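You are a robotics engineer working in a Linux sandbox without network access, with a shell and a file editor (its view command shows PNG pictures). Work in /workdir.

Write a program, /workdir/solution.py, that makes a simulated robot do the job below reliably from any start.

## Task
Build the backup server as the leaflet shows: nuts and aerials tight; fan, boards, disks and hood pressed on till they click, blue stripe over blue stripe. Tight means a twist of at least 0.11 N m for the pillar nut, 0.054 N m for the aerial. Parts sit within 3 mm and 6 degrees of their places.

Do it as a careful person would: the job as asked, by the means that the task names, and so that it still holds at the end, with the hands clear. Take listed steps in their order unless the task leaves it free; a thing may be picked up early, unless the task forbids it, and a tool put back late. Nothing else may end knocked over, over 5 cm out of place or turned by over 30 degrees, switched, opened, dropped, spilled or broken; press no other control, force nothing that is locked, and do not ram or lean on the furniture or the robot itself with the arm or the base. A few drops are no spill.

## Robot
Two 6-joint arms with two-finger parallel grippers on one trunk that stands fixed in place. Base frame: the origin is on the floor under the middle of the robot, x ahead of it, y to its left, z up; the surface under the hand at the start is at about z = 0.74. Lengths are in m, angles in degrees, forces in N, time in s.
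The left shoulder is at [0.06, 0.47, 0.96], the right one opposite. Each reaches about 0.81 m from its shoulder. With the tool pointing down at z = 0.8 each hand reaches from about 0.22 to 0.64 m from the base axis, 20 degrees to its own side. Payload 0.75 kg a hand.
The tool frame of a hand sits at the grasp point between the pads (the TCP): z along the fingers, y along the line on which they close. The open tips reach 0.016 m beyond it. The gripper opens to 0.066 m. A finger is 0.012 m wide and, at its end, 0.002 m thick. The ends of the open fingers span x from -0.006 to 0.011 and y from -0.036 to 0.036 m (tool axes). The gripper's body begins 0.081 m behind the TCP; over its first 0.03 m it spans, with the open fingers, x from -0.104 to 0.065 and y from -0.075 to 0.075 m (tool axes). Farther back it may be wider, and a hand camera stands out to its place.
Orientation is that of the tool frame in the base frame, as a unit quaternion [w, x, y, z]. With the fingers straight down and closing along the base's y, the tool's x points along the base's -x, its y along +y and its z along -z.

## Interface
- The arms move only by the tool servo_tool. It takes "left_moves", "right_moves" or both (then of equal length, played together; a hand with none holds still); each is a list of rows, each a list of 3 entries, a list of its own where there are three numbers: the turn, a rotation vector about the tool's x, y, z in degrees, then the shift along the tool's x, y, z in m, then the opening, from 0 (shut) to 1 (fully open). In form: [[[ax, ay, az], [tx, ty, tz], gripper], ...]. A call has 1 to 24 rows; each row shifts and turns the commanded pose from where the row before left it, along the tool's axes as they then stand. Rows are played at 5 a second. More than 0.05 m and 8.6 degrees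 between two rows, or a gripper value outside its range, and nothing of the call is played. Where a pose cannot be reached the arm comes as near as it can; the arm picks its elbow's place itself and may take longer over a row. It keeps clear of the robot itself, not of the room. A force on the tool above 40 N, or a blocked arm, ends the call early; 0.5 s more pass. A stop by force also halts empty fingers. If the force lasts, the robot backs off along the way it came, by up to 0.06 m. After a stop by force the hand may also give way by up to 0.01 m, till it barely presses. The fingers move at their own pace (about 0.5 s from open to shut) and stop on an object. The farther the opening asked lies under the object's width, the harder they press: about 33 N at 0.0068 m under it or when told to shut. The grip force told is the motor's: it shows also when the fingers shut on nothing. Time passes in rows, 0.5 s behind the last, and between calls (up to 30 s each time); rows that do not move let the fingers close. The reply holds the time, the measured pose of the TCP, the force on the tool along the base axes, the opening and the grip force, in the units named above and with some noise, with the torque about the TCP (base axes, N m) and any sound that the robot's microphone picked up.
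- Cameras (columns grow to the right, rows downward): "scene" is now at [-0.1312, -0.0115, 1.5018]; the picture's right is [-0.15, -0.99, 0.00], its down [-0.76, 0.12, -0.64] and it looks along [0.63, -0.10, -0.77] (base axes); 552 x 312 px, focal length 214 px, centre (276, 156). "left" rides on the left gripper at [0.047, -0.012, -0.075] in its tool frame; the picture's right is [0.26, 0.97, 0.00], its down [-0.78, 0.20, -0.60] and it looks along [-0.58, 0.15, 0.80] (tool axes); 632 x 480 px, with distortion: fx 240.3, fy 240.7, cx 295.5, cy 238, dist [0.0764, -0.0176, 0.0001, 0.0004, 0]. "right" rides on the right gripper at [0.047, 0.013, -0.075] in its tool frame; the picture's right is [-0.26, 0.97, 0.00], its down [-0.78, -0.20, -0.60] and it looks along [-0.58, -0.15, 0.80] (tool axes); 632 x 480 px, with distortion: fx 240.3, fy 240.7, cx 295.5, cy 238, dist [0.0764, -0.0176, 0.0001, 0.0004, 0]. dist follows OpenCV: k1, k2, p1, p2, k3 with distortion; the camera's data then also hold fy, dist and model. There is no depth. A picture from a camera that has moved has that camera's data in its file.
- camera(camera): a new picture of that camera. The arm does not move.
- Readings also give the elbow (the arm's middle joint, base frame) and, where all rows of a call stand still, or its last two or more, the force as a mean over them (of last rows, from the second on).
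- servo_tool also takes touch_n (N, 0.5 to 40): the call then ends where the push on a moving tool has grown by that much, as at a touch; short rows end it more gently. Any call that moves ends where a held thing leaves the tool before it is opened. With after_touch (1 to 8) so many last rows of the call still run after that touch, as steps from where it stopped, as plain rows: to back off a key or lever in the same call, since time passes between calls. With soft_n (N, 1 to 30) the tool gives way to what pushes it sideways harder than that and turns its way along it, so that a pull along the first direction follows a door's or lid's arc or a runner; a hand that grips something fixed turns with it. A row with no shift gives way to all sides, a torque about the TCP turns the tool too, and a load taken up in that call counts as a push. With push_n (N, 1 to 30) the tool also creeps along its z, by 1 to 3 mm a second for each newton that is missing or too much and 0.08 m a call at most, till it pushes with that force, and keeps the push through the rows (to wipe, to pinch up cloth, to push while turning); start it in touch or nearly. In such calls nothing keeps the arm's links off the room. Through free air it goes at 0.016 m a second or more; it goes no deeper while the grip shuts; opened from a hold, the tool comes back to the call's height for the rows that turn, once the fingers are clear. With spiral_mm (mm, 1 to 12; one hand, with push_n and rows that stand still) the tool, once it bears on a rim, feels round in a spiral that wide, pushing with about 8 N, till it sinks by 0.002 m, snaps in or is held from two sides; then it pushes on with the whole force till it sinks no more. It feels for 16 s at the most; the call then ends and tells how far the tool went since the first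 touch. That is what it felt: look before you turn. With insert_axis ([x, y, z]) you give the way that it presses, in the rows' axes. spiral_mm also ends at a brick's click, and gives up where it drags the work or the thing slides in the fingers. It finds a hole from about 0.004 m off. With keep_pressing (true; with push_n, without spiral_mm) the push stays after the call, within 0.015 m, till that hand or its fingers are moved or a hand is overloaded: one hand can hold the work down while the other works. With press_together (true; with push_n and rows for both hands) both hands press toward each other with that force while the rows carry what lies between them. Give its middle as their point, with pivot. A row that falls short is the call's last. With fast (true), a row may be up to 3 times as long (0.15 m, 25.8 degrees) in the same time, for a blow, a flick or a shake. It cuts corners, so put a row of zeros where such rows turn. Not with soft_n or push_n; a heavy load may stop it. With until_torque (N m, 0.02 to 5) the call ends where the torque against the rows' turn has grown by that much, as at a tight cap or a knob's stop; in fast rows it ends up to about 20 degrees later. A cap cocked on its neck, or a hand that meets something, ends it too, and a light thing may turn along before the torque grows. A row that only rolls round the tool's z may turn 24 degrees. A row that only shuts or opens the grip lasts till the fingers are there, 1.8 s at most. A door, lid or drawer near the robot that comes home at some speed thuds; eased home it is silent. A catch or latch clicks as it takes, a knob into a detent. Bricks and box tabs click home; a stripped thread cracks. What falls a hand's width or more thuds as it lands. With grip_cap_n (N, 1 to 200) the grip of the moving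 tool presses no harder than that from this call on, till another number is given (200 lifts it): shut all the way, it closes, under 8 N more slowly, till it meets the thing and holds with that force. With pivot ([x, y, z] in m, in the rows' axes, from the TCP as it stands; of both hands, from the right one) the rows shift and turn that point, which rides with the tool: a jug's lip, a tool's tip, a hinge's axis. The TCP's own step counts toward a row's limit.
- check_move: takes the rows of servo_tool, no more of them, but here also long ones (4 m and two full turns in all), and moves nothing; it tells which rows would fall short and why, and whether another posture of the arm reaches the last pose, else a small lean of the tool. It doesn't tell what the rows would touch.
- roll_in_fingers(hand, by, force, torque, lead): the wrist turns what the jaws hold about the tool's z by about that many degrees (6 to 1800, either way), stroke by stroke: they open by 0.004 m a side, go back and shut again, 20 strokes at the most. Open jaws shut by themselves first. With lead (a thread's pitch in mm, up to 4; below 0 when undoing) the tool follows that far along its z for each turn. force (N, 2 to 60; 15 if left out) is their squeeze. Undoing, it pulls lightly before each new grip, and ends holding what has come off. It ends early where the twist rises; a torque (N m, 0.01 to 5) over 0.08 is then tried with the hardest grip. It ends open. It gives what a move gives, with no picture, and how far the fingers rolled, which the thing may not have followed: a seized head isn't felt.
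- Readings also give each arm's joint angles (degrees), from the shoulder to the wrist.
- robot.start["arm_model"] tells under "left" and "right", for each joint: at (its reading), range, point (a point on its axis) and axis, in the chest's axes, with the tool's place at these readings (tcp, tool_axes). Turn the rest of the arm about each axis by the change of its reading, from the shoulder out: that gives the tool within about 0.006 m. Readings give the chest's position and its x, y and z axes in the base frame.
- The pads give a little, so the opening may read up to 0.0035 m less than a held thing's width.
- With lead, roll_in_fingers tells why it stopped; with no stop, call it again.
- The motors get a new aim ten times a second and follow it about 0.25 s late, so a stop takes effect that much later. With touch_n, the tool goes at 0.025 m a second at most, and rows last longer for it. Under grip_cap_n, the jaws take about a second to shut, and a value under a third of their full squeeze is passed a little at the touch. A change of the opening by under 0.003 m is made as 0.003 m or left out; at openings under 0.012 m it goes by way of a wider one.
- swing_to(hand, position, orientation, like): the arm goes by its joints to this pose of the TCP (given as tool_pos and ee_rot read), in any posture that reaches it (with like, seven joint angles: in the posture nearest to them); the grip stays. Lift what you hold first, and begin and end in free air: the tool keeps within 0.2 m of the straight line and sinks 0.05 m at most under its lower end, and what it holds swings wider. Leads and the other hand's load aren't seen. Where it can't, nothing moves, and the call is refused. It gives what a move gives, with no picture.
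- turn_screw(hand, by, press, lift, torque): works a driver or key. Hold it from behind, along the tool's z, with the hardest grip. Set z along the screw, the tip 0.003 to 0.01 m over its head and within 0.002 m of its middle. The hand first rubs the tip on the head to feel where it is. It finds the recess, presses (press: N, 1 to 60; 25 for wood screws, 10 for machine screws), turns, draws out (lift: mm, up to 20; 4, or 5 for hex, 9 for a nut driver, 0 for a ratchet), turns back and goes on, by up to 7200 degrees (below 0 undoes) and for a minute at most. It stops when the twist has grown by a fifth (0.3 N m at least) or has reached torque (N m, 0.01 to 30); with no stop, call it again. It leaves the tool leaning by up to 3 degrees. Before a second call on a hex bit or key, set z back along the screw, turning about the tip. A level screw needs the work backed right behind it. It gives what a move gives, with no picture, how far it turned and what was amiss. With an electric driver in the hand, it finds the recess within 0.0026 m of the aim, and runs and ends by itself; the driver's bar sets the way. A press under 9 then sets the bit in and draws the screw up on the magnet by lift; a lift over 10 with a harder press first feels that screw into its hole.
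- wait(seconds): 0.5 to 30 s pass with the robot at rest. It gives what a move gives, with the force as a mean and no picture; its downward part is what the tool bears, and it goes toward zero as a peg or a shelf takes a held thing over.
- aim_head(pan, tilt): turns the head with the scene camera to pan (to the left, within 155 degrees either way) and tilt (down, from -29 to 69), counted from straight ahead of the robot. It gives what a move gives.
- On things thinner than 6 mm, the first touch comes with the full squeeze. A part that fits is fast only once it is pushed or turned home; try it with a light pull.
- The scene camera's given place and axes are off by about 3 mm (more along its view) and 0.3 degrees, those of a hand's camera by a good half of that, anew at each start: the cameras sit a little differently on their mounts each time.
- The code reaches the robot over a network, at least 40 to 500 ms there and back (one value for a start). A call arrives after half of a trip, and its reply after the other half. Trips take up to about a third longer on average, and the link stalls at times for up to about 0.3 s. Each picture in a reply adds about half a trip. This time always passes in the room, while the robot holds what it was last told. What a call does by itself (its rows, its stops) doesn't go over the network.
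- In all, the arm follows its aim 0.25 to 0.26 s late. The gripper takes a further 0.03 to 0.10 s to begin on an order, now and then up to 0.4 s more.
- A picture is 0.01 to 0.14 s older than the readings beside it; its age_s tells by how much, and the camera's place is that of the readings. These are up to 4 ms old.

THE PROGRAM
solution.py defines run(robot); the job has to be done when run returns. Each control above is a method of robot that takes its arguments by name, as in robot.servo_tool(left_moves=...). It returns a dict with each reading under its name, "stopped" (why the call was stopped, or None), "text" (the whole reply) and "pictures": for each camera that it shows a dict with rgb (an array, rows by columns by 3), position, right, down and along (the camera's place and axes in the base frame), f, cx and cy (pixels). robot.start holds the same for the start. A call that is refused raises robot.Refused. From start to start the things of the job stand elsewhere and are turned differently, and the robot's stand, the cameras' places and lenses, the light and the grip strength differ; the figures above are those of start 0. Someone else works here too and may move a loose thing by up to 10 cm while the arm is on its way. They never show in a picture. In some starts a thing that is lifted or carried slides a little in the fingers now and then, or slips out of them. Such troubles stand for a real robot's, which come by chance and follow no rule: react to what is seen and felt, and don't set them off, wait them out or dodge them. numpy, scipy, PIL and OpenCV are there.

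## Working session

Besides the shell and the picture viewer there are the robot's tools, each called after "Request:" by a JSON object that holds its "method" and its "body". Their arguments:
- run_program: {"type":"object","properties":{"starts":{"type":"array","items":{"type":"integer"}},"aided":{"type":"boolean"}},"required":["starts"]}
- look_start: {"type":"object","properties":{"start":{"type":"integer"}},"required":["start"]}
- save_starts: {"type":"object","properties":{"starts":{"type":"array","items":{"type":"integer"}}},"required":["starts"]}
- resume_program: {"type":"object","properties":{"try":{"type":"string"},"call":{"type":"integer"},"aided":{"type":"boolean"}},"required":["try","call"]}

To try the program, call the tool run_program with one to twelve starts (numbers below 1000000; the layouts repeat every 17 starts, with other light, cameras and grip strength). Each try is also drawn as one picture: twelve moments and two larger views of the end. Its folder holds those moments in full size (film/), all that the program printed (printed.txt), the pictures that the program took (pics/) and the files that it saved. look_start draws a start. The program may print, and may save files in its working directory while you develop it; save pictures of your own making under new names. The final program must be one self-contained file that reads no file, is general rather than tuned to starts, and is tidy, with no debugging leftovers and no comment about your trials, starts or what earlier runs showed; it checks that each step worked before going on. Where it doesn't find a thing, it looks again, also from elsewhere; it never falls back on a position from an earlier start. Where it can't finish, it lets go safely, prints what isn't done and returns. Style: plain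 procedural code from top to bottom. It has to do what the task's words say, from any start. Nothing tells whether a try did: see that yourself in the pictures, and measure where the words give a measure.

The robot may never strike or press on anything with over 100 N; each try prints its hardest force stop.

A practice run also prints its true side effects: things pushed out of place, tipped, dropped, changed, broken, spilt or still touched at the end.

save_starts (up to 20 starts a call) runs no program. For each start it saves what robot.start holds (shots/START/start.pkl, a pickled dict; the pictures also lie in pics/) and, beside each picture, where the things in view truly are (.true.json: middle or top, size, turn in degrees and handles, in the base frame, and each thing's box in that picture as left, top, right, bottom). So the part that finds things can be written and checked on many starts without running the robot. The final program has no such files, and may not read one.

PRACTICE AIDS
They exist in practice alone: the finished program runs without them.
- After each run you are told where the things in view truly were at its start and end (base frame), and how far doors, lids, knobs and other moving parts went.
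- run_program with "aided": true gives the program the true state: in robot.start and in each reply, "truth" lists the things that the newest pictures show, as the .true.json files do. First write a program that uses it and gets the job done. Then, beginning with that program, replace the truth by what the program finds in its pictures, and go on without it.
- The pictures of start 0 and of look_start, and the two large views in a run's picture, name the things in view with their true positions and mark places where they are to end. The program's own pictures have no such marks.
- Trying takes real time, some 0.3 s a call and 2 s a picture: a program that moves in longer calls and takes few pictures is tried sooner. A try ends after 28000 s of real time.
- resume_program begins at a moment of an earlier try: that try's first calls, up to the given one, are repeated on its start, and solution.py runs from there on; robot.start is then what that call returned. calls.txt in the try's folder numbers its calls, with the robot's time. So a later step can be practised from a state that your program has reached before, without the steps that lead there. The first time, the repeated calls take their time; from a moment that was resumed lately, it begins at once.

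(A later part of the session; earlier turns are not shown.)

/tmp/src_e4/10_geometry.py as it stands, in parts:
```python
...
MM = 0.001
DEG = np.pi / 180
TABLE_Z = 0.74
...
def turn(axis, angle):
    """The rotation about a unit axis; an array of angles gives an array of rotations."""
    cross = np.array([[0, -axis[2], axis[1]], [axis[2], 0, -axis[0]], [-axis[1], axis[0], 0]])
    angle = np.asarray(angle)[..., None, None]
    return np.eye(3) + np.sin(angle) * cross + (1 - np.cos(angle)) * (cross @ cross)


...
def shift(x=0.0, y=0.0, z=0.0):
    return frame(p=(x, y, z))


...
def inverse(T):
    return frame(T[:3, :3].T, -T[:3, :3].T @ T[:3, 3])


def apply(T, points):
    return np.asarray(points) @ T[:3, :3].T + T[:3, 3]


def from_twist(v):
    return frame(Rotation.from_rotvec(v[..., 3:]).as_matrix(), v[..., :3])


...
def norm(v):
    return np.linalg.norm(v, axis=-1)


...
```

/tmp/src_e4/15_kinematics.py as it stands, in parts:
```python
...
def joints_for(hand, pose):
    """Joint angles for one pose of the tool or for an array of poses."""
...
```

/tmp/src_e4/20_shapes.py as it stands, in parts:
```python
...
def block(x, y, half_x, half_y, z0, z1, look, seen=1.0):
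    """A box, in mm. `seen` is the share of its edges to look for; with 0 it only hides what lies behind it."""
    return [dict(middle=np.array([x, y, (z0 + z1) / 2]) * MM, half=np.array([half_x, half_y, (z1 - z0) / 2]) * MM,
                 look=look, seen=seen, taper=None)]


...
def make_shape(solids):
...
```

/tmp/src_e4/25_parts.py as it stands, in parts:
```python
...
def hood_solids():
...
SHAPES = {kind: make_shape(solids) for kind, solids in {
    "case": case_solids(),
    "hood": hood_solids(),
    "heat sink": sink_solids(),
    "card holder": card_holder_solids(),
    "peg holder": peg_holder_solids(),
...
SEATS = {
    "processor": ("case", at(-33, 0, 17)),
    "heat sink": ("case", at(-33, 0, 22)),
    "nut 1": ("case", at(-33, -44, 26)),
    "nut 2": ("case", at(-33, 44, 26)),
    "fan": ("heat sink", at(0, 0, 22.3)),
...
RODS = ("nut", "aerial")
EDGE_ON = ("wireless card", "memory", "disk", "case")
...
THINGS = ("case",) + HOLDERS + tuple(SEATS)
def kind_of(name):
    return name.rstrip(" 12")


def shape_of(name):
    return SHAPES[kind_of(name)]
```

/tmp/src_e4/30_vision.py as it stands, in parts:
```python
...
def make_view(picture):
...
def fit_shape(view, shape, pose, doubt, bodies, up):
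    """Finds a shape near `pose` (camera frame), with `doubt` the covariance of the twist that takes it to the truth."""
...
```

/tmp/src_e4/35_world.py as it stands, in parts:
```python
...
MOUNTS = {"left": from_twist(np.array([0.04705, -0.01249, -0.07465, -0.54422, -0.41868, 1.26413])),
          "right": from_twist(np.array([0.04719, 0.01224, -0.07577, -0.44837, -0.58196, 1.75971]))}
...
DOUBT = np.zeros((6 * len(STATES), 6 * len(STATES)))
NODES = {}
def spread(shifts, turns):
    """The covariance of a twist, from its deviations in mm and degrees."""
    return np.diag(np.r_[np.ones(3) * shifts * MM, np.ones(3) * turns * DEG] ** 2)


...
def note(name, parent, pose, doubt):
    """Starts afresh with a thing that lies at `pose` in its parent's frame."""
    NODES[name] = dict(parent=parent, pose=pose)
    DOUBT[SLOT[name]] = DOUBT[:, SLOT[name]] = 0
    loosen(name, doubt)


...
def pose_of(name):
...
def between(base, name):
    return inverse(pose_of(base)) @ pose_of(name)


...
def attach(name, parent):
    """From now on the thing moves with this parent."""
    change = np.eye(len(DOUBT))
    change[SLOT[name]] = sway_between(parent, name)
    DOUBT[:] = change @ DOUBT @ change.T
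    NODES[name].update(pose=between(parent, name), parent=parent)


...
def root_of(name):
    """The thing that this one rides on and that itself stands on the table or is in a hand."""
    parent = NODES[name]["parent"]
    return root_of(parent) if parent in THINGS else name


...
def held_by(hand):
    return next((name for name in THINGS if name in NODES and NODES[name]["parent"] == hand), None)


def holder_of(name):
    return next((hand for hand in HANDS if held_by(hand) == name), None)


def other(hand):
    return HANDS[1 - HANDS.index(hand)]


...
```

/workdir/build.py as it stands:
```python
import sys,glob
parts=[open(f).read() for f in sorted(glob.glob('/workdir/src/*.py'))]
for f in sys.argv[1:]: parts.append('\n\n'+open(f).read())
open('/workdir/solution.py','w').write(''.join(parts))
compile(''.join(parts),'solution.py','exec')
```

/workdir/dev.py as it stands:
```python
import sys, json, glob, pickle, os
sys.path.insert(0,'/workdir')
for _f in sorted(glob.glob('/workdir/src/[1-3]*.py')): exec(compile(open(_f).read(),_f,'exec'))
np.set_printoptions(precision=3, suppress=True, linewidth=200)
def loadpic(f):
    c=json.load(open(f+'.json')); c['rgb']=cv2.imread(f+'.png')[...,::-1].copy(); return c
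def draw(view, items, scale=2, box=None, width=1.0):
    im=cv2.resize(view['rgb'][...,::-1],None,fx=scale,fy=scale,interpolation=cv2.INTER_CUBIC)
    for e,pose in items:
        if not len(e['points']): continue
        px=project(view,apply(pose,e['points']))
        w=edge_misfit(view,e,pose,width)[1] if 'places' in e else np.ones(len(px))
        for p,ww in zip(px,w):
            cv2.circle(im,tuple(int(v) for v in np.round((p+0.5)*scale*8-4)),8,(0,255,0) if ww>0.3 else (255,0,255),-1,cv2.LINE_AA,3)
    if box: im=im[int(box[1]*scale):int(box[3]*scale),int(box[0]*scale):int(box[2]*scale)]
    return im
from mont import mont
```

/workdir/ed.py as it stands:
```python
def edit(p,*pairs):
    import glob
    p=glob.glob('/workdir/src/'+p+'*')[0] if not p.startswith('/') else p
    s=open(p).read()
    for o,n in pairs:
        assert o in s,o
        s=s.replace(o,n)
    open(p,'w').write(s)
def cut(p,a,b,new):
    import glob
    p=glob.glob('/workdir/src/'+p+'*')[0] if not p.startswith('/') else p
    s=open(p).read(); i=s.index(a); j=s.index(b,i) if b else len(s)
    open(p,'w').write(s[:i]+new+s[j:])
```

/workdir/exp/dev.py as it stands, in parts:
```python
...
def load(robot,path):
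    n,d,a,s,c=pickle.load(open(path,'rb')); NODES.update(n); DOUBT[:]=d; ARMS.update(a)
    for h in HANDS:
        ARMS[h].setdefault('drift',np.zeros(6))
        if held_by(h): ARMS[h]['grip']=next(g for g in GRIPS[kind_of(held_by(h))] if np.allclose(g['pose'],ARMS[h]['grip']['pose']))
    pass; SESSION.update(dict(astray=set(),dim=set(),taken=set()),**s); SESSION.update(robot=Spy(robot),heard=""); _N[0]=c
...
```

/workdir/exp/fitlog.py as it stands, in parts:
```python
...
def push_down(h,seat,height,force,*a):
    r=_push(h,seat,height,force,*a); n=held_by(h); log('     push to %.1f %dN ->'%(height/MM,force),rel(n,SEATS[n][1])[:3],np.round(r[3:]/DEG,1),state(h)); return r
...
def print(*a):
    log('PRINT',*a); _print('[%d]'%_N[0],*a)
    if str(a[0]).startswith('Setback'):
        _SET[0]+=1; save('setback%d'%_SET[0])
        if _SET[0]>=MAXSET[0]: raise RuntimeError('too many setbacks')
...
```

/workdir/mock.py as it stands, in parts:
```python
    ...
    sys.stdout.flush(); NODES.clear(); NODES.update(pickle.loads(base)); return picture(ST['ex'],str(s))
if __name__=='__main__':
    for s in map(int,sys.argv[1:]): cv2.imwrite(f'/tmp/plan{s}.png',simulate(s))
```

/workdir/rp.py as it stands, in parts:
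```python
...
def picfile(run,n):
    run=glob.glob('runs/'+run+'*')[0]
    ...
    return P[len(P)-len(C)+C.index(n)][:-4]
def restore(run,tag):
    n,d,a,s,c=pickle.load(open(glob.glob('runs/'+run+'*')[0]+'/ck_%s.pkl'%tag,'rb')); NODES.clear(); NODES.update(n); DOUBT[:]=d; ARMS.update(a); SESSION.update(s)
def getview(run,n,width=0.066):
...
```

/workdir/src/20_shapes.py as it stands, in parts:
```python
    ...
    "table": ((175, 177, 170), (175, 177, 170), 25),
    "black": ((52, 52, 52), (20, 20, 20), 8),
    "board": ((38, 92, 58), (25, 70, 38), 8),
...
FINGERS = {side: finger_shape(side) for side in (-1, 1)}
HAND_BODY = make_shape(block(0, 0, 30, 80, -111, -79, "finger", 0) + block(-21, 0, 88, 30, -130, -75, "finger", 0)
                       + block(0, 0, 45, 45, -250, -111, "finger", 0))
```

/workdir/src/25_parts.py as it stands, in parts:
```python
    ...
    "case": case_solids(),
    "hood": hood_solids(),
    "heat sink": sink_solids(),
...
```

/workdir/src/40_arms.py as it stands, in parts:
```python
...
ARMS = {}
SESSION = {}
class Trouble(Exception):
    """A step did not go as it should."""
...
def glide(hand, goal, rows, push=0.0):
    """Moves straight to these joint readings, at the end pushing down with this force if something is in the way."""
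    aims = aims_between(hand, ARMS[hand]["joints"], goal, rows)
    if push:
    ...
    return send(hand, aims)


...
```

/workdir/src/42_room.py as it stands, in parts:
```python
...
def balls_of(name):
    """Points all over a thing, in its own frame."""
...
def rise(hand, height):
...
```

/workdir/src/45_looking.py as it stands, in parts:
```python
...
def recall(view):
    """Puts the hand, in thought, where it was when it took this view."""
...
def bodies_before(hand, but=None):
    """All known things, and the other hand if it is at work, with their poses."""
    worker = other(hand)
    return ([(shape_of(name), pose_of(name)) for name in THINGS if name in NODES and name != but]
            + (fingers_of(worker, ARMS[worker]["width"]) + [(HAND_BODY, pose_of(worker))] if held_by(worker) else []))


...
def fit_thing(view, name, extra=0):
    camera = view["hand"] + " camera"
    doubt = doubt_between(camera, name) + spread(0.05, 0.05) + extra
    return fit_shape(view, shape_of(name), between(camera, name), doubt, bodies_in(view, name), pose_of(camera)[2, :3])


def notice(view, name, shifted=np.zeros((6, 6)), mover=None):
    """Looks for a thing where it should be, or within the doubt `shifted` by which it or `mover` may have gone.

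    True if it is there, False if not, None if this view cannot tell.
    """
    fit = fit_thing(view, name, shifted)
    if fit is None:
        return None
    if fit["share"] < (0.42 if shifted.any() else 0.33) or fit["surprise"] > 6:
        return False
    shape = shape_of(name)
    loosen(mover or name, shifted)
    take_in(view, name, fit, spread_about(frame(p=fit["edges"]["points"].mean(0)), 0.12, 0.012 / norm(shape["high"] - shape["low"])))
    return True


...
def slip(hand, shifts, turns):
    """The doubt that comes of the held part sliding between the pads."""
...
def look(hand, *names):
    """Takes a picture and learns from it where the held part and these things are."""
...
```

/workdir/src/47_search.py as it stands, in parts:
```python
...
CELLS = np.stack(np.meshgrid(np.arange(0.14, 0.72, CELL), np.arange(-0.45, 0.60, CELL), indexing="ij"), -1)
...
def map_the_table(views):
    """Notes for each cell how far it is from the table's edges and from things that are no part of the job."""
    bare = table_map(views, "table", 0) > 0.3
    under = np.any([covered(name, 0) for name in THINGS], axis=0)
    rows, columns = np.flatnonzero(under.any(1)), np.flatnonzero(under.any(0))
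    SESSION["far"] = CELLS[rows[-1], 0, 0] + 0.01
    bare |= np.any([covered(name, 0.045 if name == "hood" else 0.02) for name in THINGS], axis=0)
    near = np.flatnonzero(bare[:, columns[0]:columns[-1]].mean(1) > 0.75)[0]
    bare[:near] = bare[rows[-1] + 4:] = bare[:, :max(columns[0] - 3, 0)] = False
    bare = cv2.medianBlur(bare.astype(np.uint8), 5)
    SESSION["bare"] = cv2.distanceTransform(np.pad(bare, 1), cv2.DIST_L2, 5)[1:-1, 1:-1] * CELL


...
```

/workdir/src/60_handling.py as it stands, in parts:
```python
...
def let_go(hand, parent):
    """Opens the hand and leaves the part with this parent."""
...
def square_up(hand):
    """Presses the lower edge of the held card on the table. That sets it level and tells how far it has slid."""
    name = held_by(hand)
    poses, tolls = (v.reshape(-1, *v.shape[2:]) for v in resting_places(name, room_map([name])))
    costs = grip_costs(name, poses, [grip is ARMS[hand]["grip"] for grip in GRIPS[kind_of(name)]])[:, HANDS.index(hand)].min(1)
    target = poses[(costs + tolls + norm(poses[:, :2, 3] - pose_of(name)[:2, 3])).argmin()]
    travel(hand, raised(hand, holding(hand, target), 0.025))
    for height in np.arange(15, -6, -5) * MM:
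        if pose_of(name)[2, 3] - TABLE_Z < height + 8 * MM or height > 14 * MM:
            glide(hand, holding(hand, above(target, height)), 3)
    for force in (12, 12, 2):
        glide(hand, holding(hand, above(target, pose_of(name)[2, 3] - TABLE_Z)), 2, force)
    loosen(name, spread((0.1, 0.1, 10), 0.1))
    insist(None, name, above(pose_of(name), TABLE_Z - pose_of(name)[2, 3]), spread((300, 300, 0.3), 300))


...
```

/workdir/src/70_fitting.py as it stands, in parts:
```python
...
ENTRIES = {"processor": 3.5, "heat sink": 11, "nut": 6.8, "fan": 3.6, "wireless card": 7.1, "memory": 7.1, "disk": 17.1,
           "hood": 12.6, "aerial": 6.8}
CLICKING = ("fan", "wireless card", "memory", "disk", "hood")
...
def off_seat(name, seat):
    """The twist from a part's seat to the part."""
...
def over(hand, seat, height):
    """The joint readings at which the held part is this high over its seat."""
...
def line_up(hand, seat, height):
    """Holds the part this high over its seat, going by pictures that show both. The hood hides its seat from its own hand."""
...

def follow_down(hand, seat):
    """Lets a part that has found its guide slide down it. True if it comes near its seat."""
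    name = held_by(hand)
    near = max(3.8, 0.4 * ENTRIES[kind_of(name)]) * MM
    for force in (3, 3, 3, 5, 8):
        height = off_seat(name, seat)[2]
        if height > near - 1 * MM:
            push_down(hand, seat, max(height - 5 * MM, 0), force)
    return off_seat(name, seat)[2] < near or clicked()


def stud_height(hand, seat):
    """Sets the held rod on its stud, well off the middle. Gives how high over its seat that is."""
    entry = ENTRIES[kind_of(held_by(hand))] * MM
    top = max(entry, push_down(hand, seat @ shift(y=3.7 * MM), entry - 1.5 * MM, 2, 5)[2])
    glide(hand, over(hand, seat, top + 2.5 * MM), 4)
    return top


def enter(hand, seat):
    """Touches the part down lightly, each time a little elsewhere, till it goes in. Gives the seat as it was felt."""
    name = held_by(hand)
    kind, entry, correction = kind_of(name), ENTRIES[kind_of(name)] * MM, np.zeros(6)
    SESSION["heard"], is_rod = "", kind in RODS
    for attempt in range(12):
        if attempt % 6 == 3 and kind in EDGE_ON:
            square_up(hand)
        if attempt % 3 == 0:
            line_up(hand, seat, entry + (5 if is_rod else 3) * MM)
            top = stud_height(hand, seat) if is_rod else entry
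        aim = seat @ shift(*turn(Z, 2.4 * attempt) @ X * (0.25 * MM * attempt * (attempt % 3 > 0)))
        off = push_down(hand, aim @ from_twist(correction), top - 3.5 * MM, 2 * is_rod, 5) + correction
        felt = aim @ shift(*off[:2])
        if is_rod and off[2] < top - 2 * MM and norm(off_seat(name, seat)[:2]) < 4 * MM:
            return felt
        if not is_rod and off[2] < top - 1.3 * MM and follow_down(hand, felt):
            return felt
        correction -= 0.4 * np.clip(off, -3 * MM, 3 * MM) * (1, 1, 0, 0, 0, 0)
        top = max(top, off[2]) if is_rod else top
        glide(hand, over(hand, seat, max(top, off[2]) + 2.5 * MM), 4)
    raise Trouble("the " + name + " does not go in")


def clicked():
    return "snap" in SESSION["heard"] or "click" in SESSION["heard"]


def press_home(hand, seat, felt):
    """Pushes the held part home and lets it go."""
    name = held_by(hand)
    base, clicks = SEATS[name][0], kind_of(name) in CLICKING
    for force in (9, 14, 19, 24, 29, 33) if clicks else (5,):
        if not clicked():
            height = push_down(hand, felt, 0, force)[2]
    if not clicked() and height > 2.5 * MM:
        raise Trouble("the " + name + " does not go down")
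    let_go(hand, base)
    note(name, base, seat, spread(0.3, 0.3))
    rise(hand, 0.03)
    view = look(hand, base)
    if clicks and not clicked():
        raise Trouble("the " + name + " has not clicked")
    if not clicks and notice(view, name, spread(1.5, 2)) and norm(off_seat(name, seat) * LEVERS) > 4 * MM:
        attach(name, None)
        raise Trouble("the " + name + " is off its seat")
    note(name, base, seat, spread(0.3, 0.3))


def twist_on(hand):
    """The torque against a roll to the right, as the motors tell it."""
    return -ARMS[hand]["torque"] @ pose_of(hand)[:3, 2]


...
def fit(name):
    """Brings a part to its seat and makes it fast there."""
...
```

```bash
cd /workdir && cat > /tmp/e2.py <<'EOF'
from ed import *
cut('70', 'def follow_down(hand, seat):', 'def stud_height', '''def tipped(name, seat):
    """True if a card has gone aside as it does when one corner is caught and it turns between the pads."""
    return kind_of(name) in EDGE_ON and norm(off_seat(name, seat)[:2]) > 4 * MM


def follow_down(hand, seat):
    """Lets a part that has found its guide slide down it. True if it comes near its seat."""
    name = held_by(hand)
    near, height = max(3.8, 0.4 * ENTRIES[kind_of(name)]) * MM, off_seat(name, seat)[2]
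    for force in (3, 3, 3, 5, 8):
        if height > near - 1 * MM and not clicked():
            before, height = height, push_down(hand, seat, max(height - 5 * MM, 0), force)[2]
            if not clicked() and (height > max(before - 1.5 * MM, near + 2.5 * MM) or tipped(name, seat)):
                return False
    return height < near or clicked()


''')
cut('70', 'def enter(hand, seat):', 'def clicked():', '''def trial_shift(hand, attempt):
    """How far from its seat a part is tried next: a card to and fro along its slot, anything else in a spiral."""
    if kind_of(held_by(hand)) in EDGE_ON:
        return np.cross(ARMS[hand]["grip"]["pads"][:3, 1], Z) * (-1) ** attempt * (1.5 + 0.2 * attempt) * MM
    return turn(Z, 2.4 * attempt) @ X * (0.5 + 0.25 * attempt) * MM


def enter(hand, seat):
    """Touches the part down lightly, each time a little elsewhere, till it goes in. Gives the seat as it was felt."""
    name = held_by(hand)
    kind, entry, correction = kind_of(name), ENTRIES[kind_of(name)] * MM, np.zeros(6)
    SESSION["heard"], is_rod = "", kind in RODS
    for first in range(0, 12, 3):
        line_up(hand, seat, entry + (5 if is_rod else 3) * MM)
        top = stud_height(hand, seat) if is_rod else entry
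        for attempt in range(first, first + 3):
            aim = seat @ shift(*trial_shift(hand, attempt) * (attempt > first))
            off = push_down(hand, aim @ from_twist(correction), top - 3.5 * MM, 2 * (entry < 10 * MM), 5) + correction
            felt = aim @ shift(*off[:2])
            if is_rod and off[2] < top - 2 * MM and norm(off_seat(name, seat)[:2]) < 4 * MM:
                return felt
            if not is_rod and off[2] < top - 1.3 * MM and follow_down(hand, felt):
                return felt
            correction -= 0.4 * np.clip(off, -3 * MM, 3 * MM) * (1, 1, 0, 0, 0, 0)
            top, turned = max(top, off[2]) if is_rod else top, tipped(name, felt)
            glide(hand, over(hand, seat, max(top, off[2]) + 2.5 * MM), 4)
            if turned:
                break
        if kind in EDGE_ON:
            square_up(hand)
    raise Trouble("the " + name + " does not go in")


''')
cut('70', 'def press_home(hand, seat, felt):', 'def twist_on', '''def stands_proud(name, seat):
    """True if a part lies beside its seat or has a corner up."""
    points = balls_of(name)[:, :3]
    gaps = apply(inverse(seat) @ between(SEATS[name][0], name), points) - points
    return gaps[:, 2].max() > 1.2 * MM or norm(gaps[:, :2]).max() > 3.5 * MM


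def press_home(hand, seat, felt):
    """Pushes the held part home and lets it go."""
    name = held_by(hand)
    base, clicks = SEATS[name][0], kind_of(name) in CLICKING
    for force in (9, 14, 19, 24, 29, 33) if clicks else (5,):
        if not clicked():
            height = push_down(hand, felt, 0, force)[2]
        if not clicked() and tipped(name, felt):
            square_up(hand)
            raise Trouble("the " + name + " has tipped")
    if not clicked() and height > 2.5 * MM:
        raise Trouble("the " + name + " does not go down")
    let_go(hand, base)
    note(name, base, seat, spread(0.3, 0.3))
    rise(hand, 0.03)
    view = look(hand, base)
    if clicks and not clicked():
        raise Trouble("the " + name + " has not clicked")
    if not clicks and notice(view, name, spread(1.5, 2)) and stands_proud(name, seat):
        attach(name, None)
        raise Trouble("the " + name + " is off its seat")
    note(name, base, seat, spread(0.3, 0.3))


''')
edit('60', ('for force in (12, 12, 2):', 'for force in (12, 16, 2):'))
edit('20', ('''    "black": (''', '''    "floor": ((45, 45, 48), (45, 45, 48), 100),
    "black": ('''),
 ('''HAND_BODY = ''', '''FLOOR = make_shape(block(-400, 0, 400, 900, -3, -2, "floor", 0))
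HAND_BODY = '''))
edit('25', ('''    "hood": hood_solids(),''', '''    "shaded case": (block(0, 0, 98.5, 73.5, 2.3, 8.7, "dark") + block(0, 0, 94.6, 69.6, 8.7, 21.3, "dark")
                    + block(0, -73.5, 30, 0.2, 5, 8.5, "blue")),
    "hood": hood_solids(),'''))
edit('45', ('''    """All known things, and the other hand if it is at work, with their poses."""
    worker = other(hand)
    return ([(shape_of(name), pose_of(name)) for name in THINGS if name in NODES and name != but]
''', '''    """All known things, the gap before the table, and the other hand if it is at work, with their poses."""
    worker = other(hand)
    return ([(shape_of(name), pose_of(name)) for name in THINGS if name in NODES and name != but]
            + [(FLOOR, shift(SESSION.get("near", 0.18), 0, TABLE_Z))]
'''),
('''    return fit_shape(view, shape_of(name), between''', '''    shaded = name == "case" and holder_of("hood") and norm(between("case", "hood")[:2, 3]) < 0.05
    return fit_shape(view, SHAPES["shaded case"] if shaded else shape_of(name), between'''),
('''    if fit["share"] < (0.42 if shifted.any() else 0.33) or''', '''    if fit["share"] < (0.42 if shifted.any() else 0.22 if root_of(name) in SESSION["dim"] else 0.33) or'''))
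edit('47', ('''    bare[:near] = bare''', '''    SESSION["near"] = CELLS[near, 0, 0]
    bare[:near] = bare'''))
EOF
PYTHONPATH=. python3 /tmp/e2.py; grep -n "fit_shape(view, SHAPES" src/45_looking.py; cat ckcam.py tf2.py | head -60; python3 - <<'EOF'
import pickle,numpy as np
for s in (51,53,54,55):
    n,d,a,S,c=pickle.load(open(f'runs/047_start{s}/ck_survey.pkl','rb')); b=S['bare']; print(s,0.14+0.003*np.flatnonzero((b>0).any(1))[0],S['far'])
EOF
```

```text
85:    return fit_shape(view, SHAPES["shaded case"] if shaded else shape_of(name), between(camera, name), doubt, bodies_in(view, name), pose_of(camera)[2, :3])
import sys,glob,pickle
from full import *
np.set_printoptions(precision=2,suppress=True,linewidth=200)
for run in sys.argv[1:]:
  for d in glob.glob('runs/'+run+'*'):
    cks=sorted([(pickle.load(open(f,'rb')),f) for f in glob.glob(d+'/ck_*.pkl')],key=lambda c:c[0][4])
    print(d)
    for (n,D,a,s,c),f in cks:
        out=[]
        for h in HANDS:
            t=to_twist(inverse(MOUNTS[h])@n[h+' camera']['pose']); sd=np.sqrt(np.diag(D)[SLOT[h+' camera']])
            out.append('%s cam %s %s sd %s off %s'%(h[0],np.round(t[:3]/MM,1),np.round(t[3:]/DEG,2),np.round(sd[:3]/MM,1),np.round(n[h]['offsets']/DEG,1)))
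        print('%4d %-12s'%(c,f.split('ck_')[1][:-4][-12:]),' | '.join(out))
from sv import *
from rp import picfile
SESSION.update(taken=set()); [ARMS.setdefault(h,dict(width=0.066)) for h in HANDS]
_st=settle_twist
def views_of(s):
    if isinstance(s,int): return load_survey(s)[0]
    V=[]
    for f in sorted(glob.glob('runs/'+s+'/pics/*.png'))[:10]:
        h=f[:-4].split('_')[-1]
        if h in HANDS and not f.split('/')[-1].startswith('000'):
            v=make_view(loadpic(f[:-4])); v.update(hand=h,width=0.0659,joints=joints_for(h,v['told']@inverse(MOUNTS[h]))); V.append(v)
    return V
import builtins
G=look_at_fingers.__globals__
def st(*a):
    r=_st(*a); SH.append(r[2]); return r
G['settle_twist']=st
for s in ['042_start%d'%i for i in range(4)]+[0,1,2,3,4,5,7,8,9,10,11,12,13,14,15,16,23]:
    V=views_of(s); note_hands(); SH=[]; calibrate(V)
    t0={h:NODES[h+' camera']['pose'].copy() for h in HANDS}
    out=' | '.join(str(np.round(to_twist(inverse(MOUNTS[h])@t0[h])/np.r_[[MM]*3,[DEG]*3],1)) for h in HANDS)
    for v in V: look_at_fingers(recall(v))
    print(s,len(V),out,np.round(SH,1),[np.round(norm(to_twist(inverse(t0[h])@NODES[h+' camera']['pose'])[:3])/MM,1) for h in HANDS])
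51 0.21500000000000002 0.6030000000000004
53 0.317 0.7080000000000005
54 0.266 0.6570000000000005
55 0.269 0.6510000000000005
```

```bash
cd /workdir && cat rp.py | head -40; cat full.py; cat > t5.py <<'EOF'
import sys,glob,pickle
from full import *
from rp import picfile
from sv import loadpic
np.set_printoptions(precision=1,suppress=True,linewidth=200)
def state(run,ck):
    n,d,a,s,c=pickle.load(open(glob.glob('runs/'+run+'*')[0]+'/ck_%s.pkl'%ck,'rb')); NODES.clear(); NODES.update(n); DOUBT[:]=d; ARMS.update(a); SESSION.update(s)
    b=SESSION['bare']; SESSION['near']=0.14+0.003*np.flatnonzero((b>0).any(1))[0]; return c
def view_at(run,c):
    f=picfile(run,c); h=f.split('_')[-1].split('.')[0]
    v=make_view(loadpic(f.replace('.png',''))); v.update(hand=h,width=ARMS[h]['width'],joints=joints_for(h,v['told']@inverse(MOUNTS[h]))); return recall(v)
if __name__=='__main__':
  for run,ck,name in (('047_start51','setback1','case'),('047_start51','setback2','case'),('047_start54','setback2','case'),('047_start54','setback6','hood')):
    c=state(run,ck); v=view_at(run,c); f=fit_thing(v,name); print(run,c,name,'%.2f'%f['share'],len(f['edges']['points']),f['twist']/np.r_[[MM]*3,[DEG]*3],np.sqrt(np.diag(np.linalg.inv(f['told']+f['trust'])))/np.r_[[MM]*3,[DEG]*3])
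    if name=='case':
        notice(v,'case'); f=fit_thing(v,'hood',slip('right' if holder_of('hood')=='right' else 'left',1.5,2)); print('   hood','%.2f'%f['share'],len(f['edges']['points']),f['twist']/np.r_[[MM]*3,[DEG]*3])
EOF
python3 t5.py
```

```text
from full import *
def picfile(run,n):
    run=glob.glob('runs/'+run+'*')[0]
    P=sorted(glob.glob(run+'/pics/*.png'),key=lambda f:int(f.split('/')[-1].split('_')[0])); C=[int(l.split()[0].strip(':.')) for l in open(run+'/calls.txt') if 'camera' in l]
    return P[len(P)-len(C)+C.index(n)][:-4]
def restore(run,tag):
    n,d,a,s,c=pickle.load(open(glob.glob('runs/'+run+'*')[0]+'/ck_%s.pkl'%tag,'rb')); NODES.clear(); NODES.update(n); DOUBT[:]=d; ARMS.update(a); SESSION.update(s)
def getview(run,n,width=0.066):
    f=picfile(run,n); p=loadpic(f); hand=f.split('_')[-1]; v=make_view(p)
    v.update(hand=hand,width=width,joints=joints_for(hand,v['told']@inverse(MOUNTS[hand])),age=p.get('age_s')); return recall(v)
def tw(T): t=to_twist(T); return np.round(np.r_[t[:3]/MM,t[3:]/DEG],1)
from dev import *
for _f in sorted(glob.glob('/workdir/src/[4-9]*.py')): exec(compile(open(_f).read(),_f,'exec'))
from plot import panel
047_start51 661 case 0.50 229 [ 0.9  2.9  1.6  0.4 -0.  -0.3] [0.2 0.3 0.4 0.3 0.2 0.2]
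   hood 0.49 309 [-0.5  0.8  1.8  0.9 -0.3 -0. ]
047_start51 681 case 0.50 236 [ 0.5  3.5  1.7  0.4  0.1 -0.1] [0.2 0.3 0.4 0.3 0.2 0.2]
   hood 0.48 317 [-0.1  1.   1.8  0.7 -0.4 -0. ]
047_start54 666 case 0.75 148 [-0.1  0.5 -0.5  0.2 -0.1 -0. ] [0.1 0.2 0.5 0.2 0.2 0.1]
   hood 0.62 302 [ 0.7  0.9 -0.  -0.  -0.  -0.2]
047_start54 780 hood 0.65 286 [ 0.9 -0.   1.  -1.  -0.5 -0.5] [0.2 0.4 0.4 0.2 0.2 0.1]
```

```bash
cd /workdir && python3 - <<'EOF'
from ed import *
edit('45',('''    return fit_shape(view, SHAPES["shaded case"] if shaded else shape_of(name), between(camera''','''    shape = SHAPES["shaded case"] if shaded else shape_of(name)
    return fit_shape(view, shape, between(camera'''))
EOF
WATCH=1 python3 mock.py 2 && python3 build.py exp/dev.py exp/fitlog.py
```

```text
2 heat:l0 v fan:l0 v nut :l-44 v nut :l-67 v case:l-16@-79 ->0.44,0.10,34 proc:l0 heat:l0 nut :l0 nut :l0 fan:l0 wire:l0 memo:l0 memo:l0 disk:l8 disk:l8 hood:r-32 aeri:r-20 aeri:l0 aeri:l-50 aeri:l0 OK | calls 750 rows 4119 est 1424s cpu 46
```

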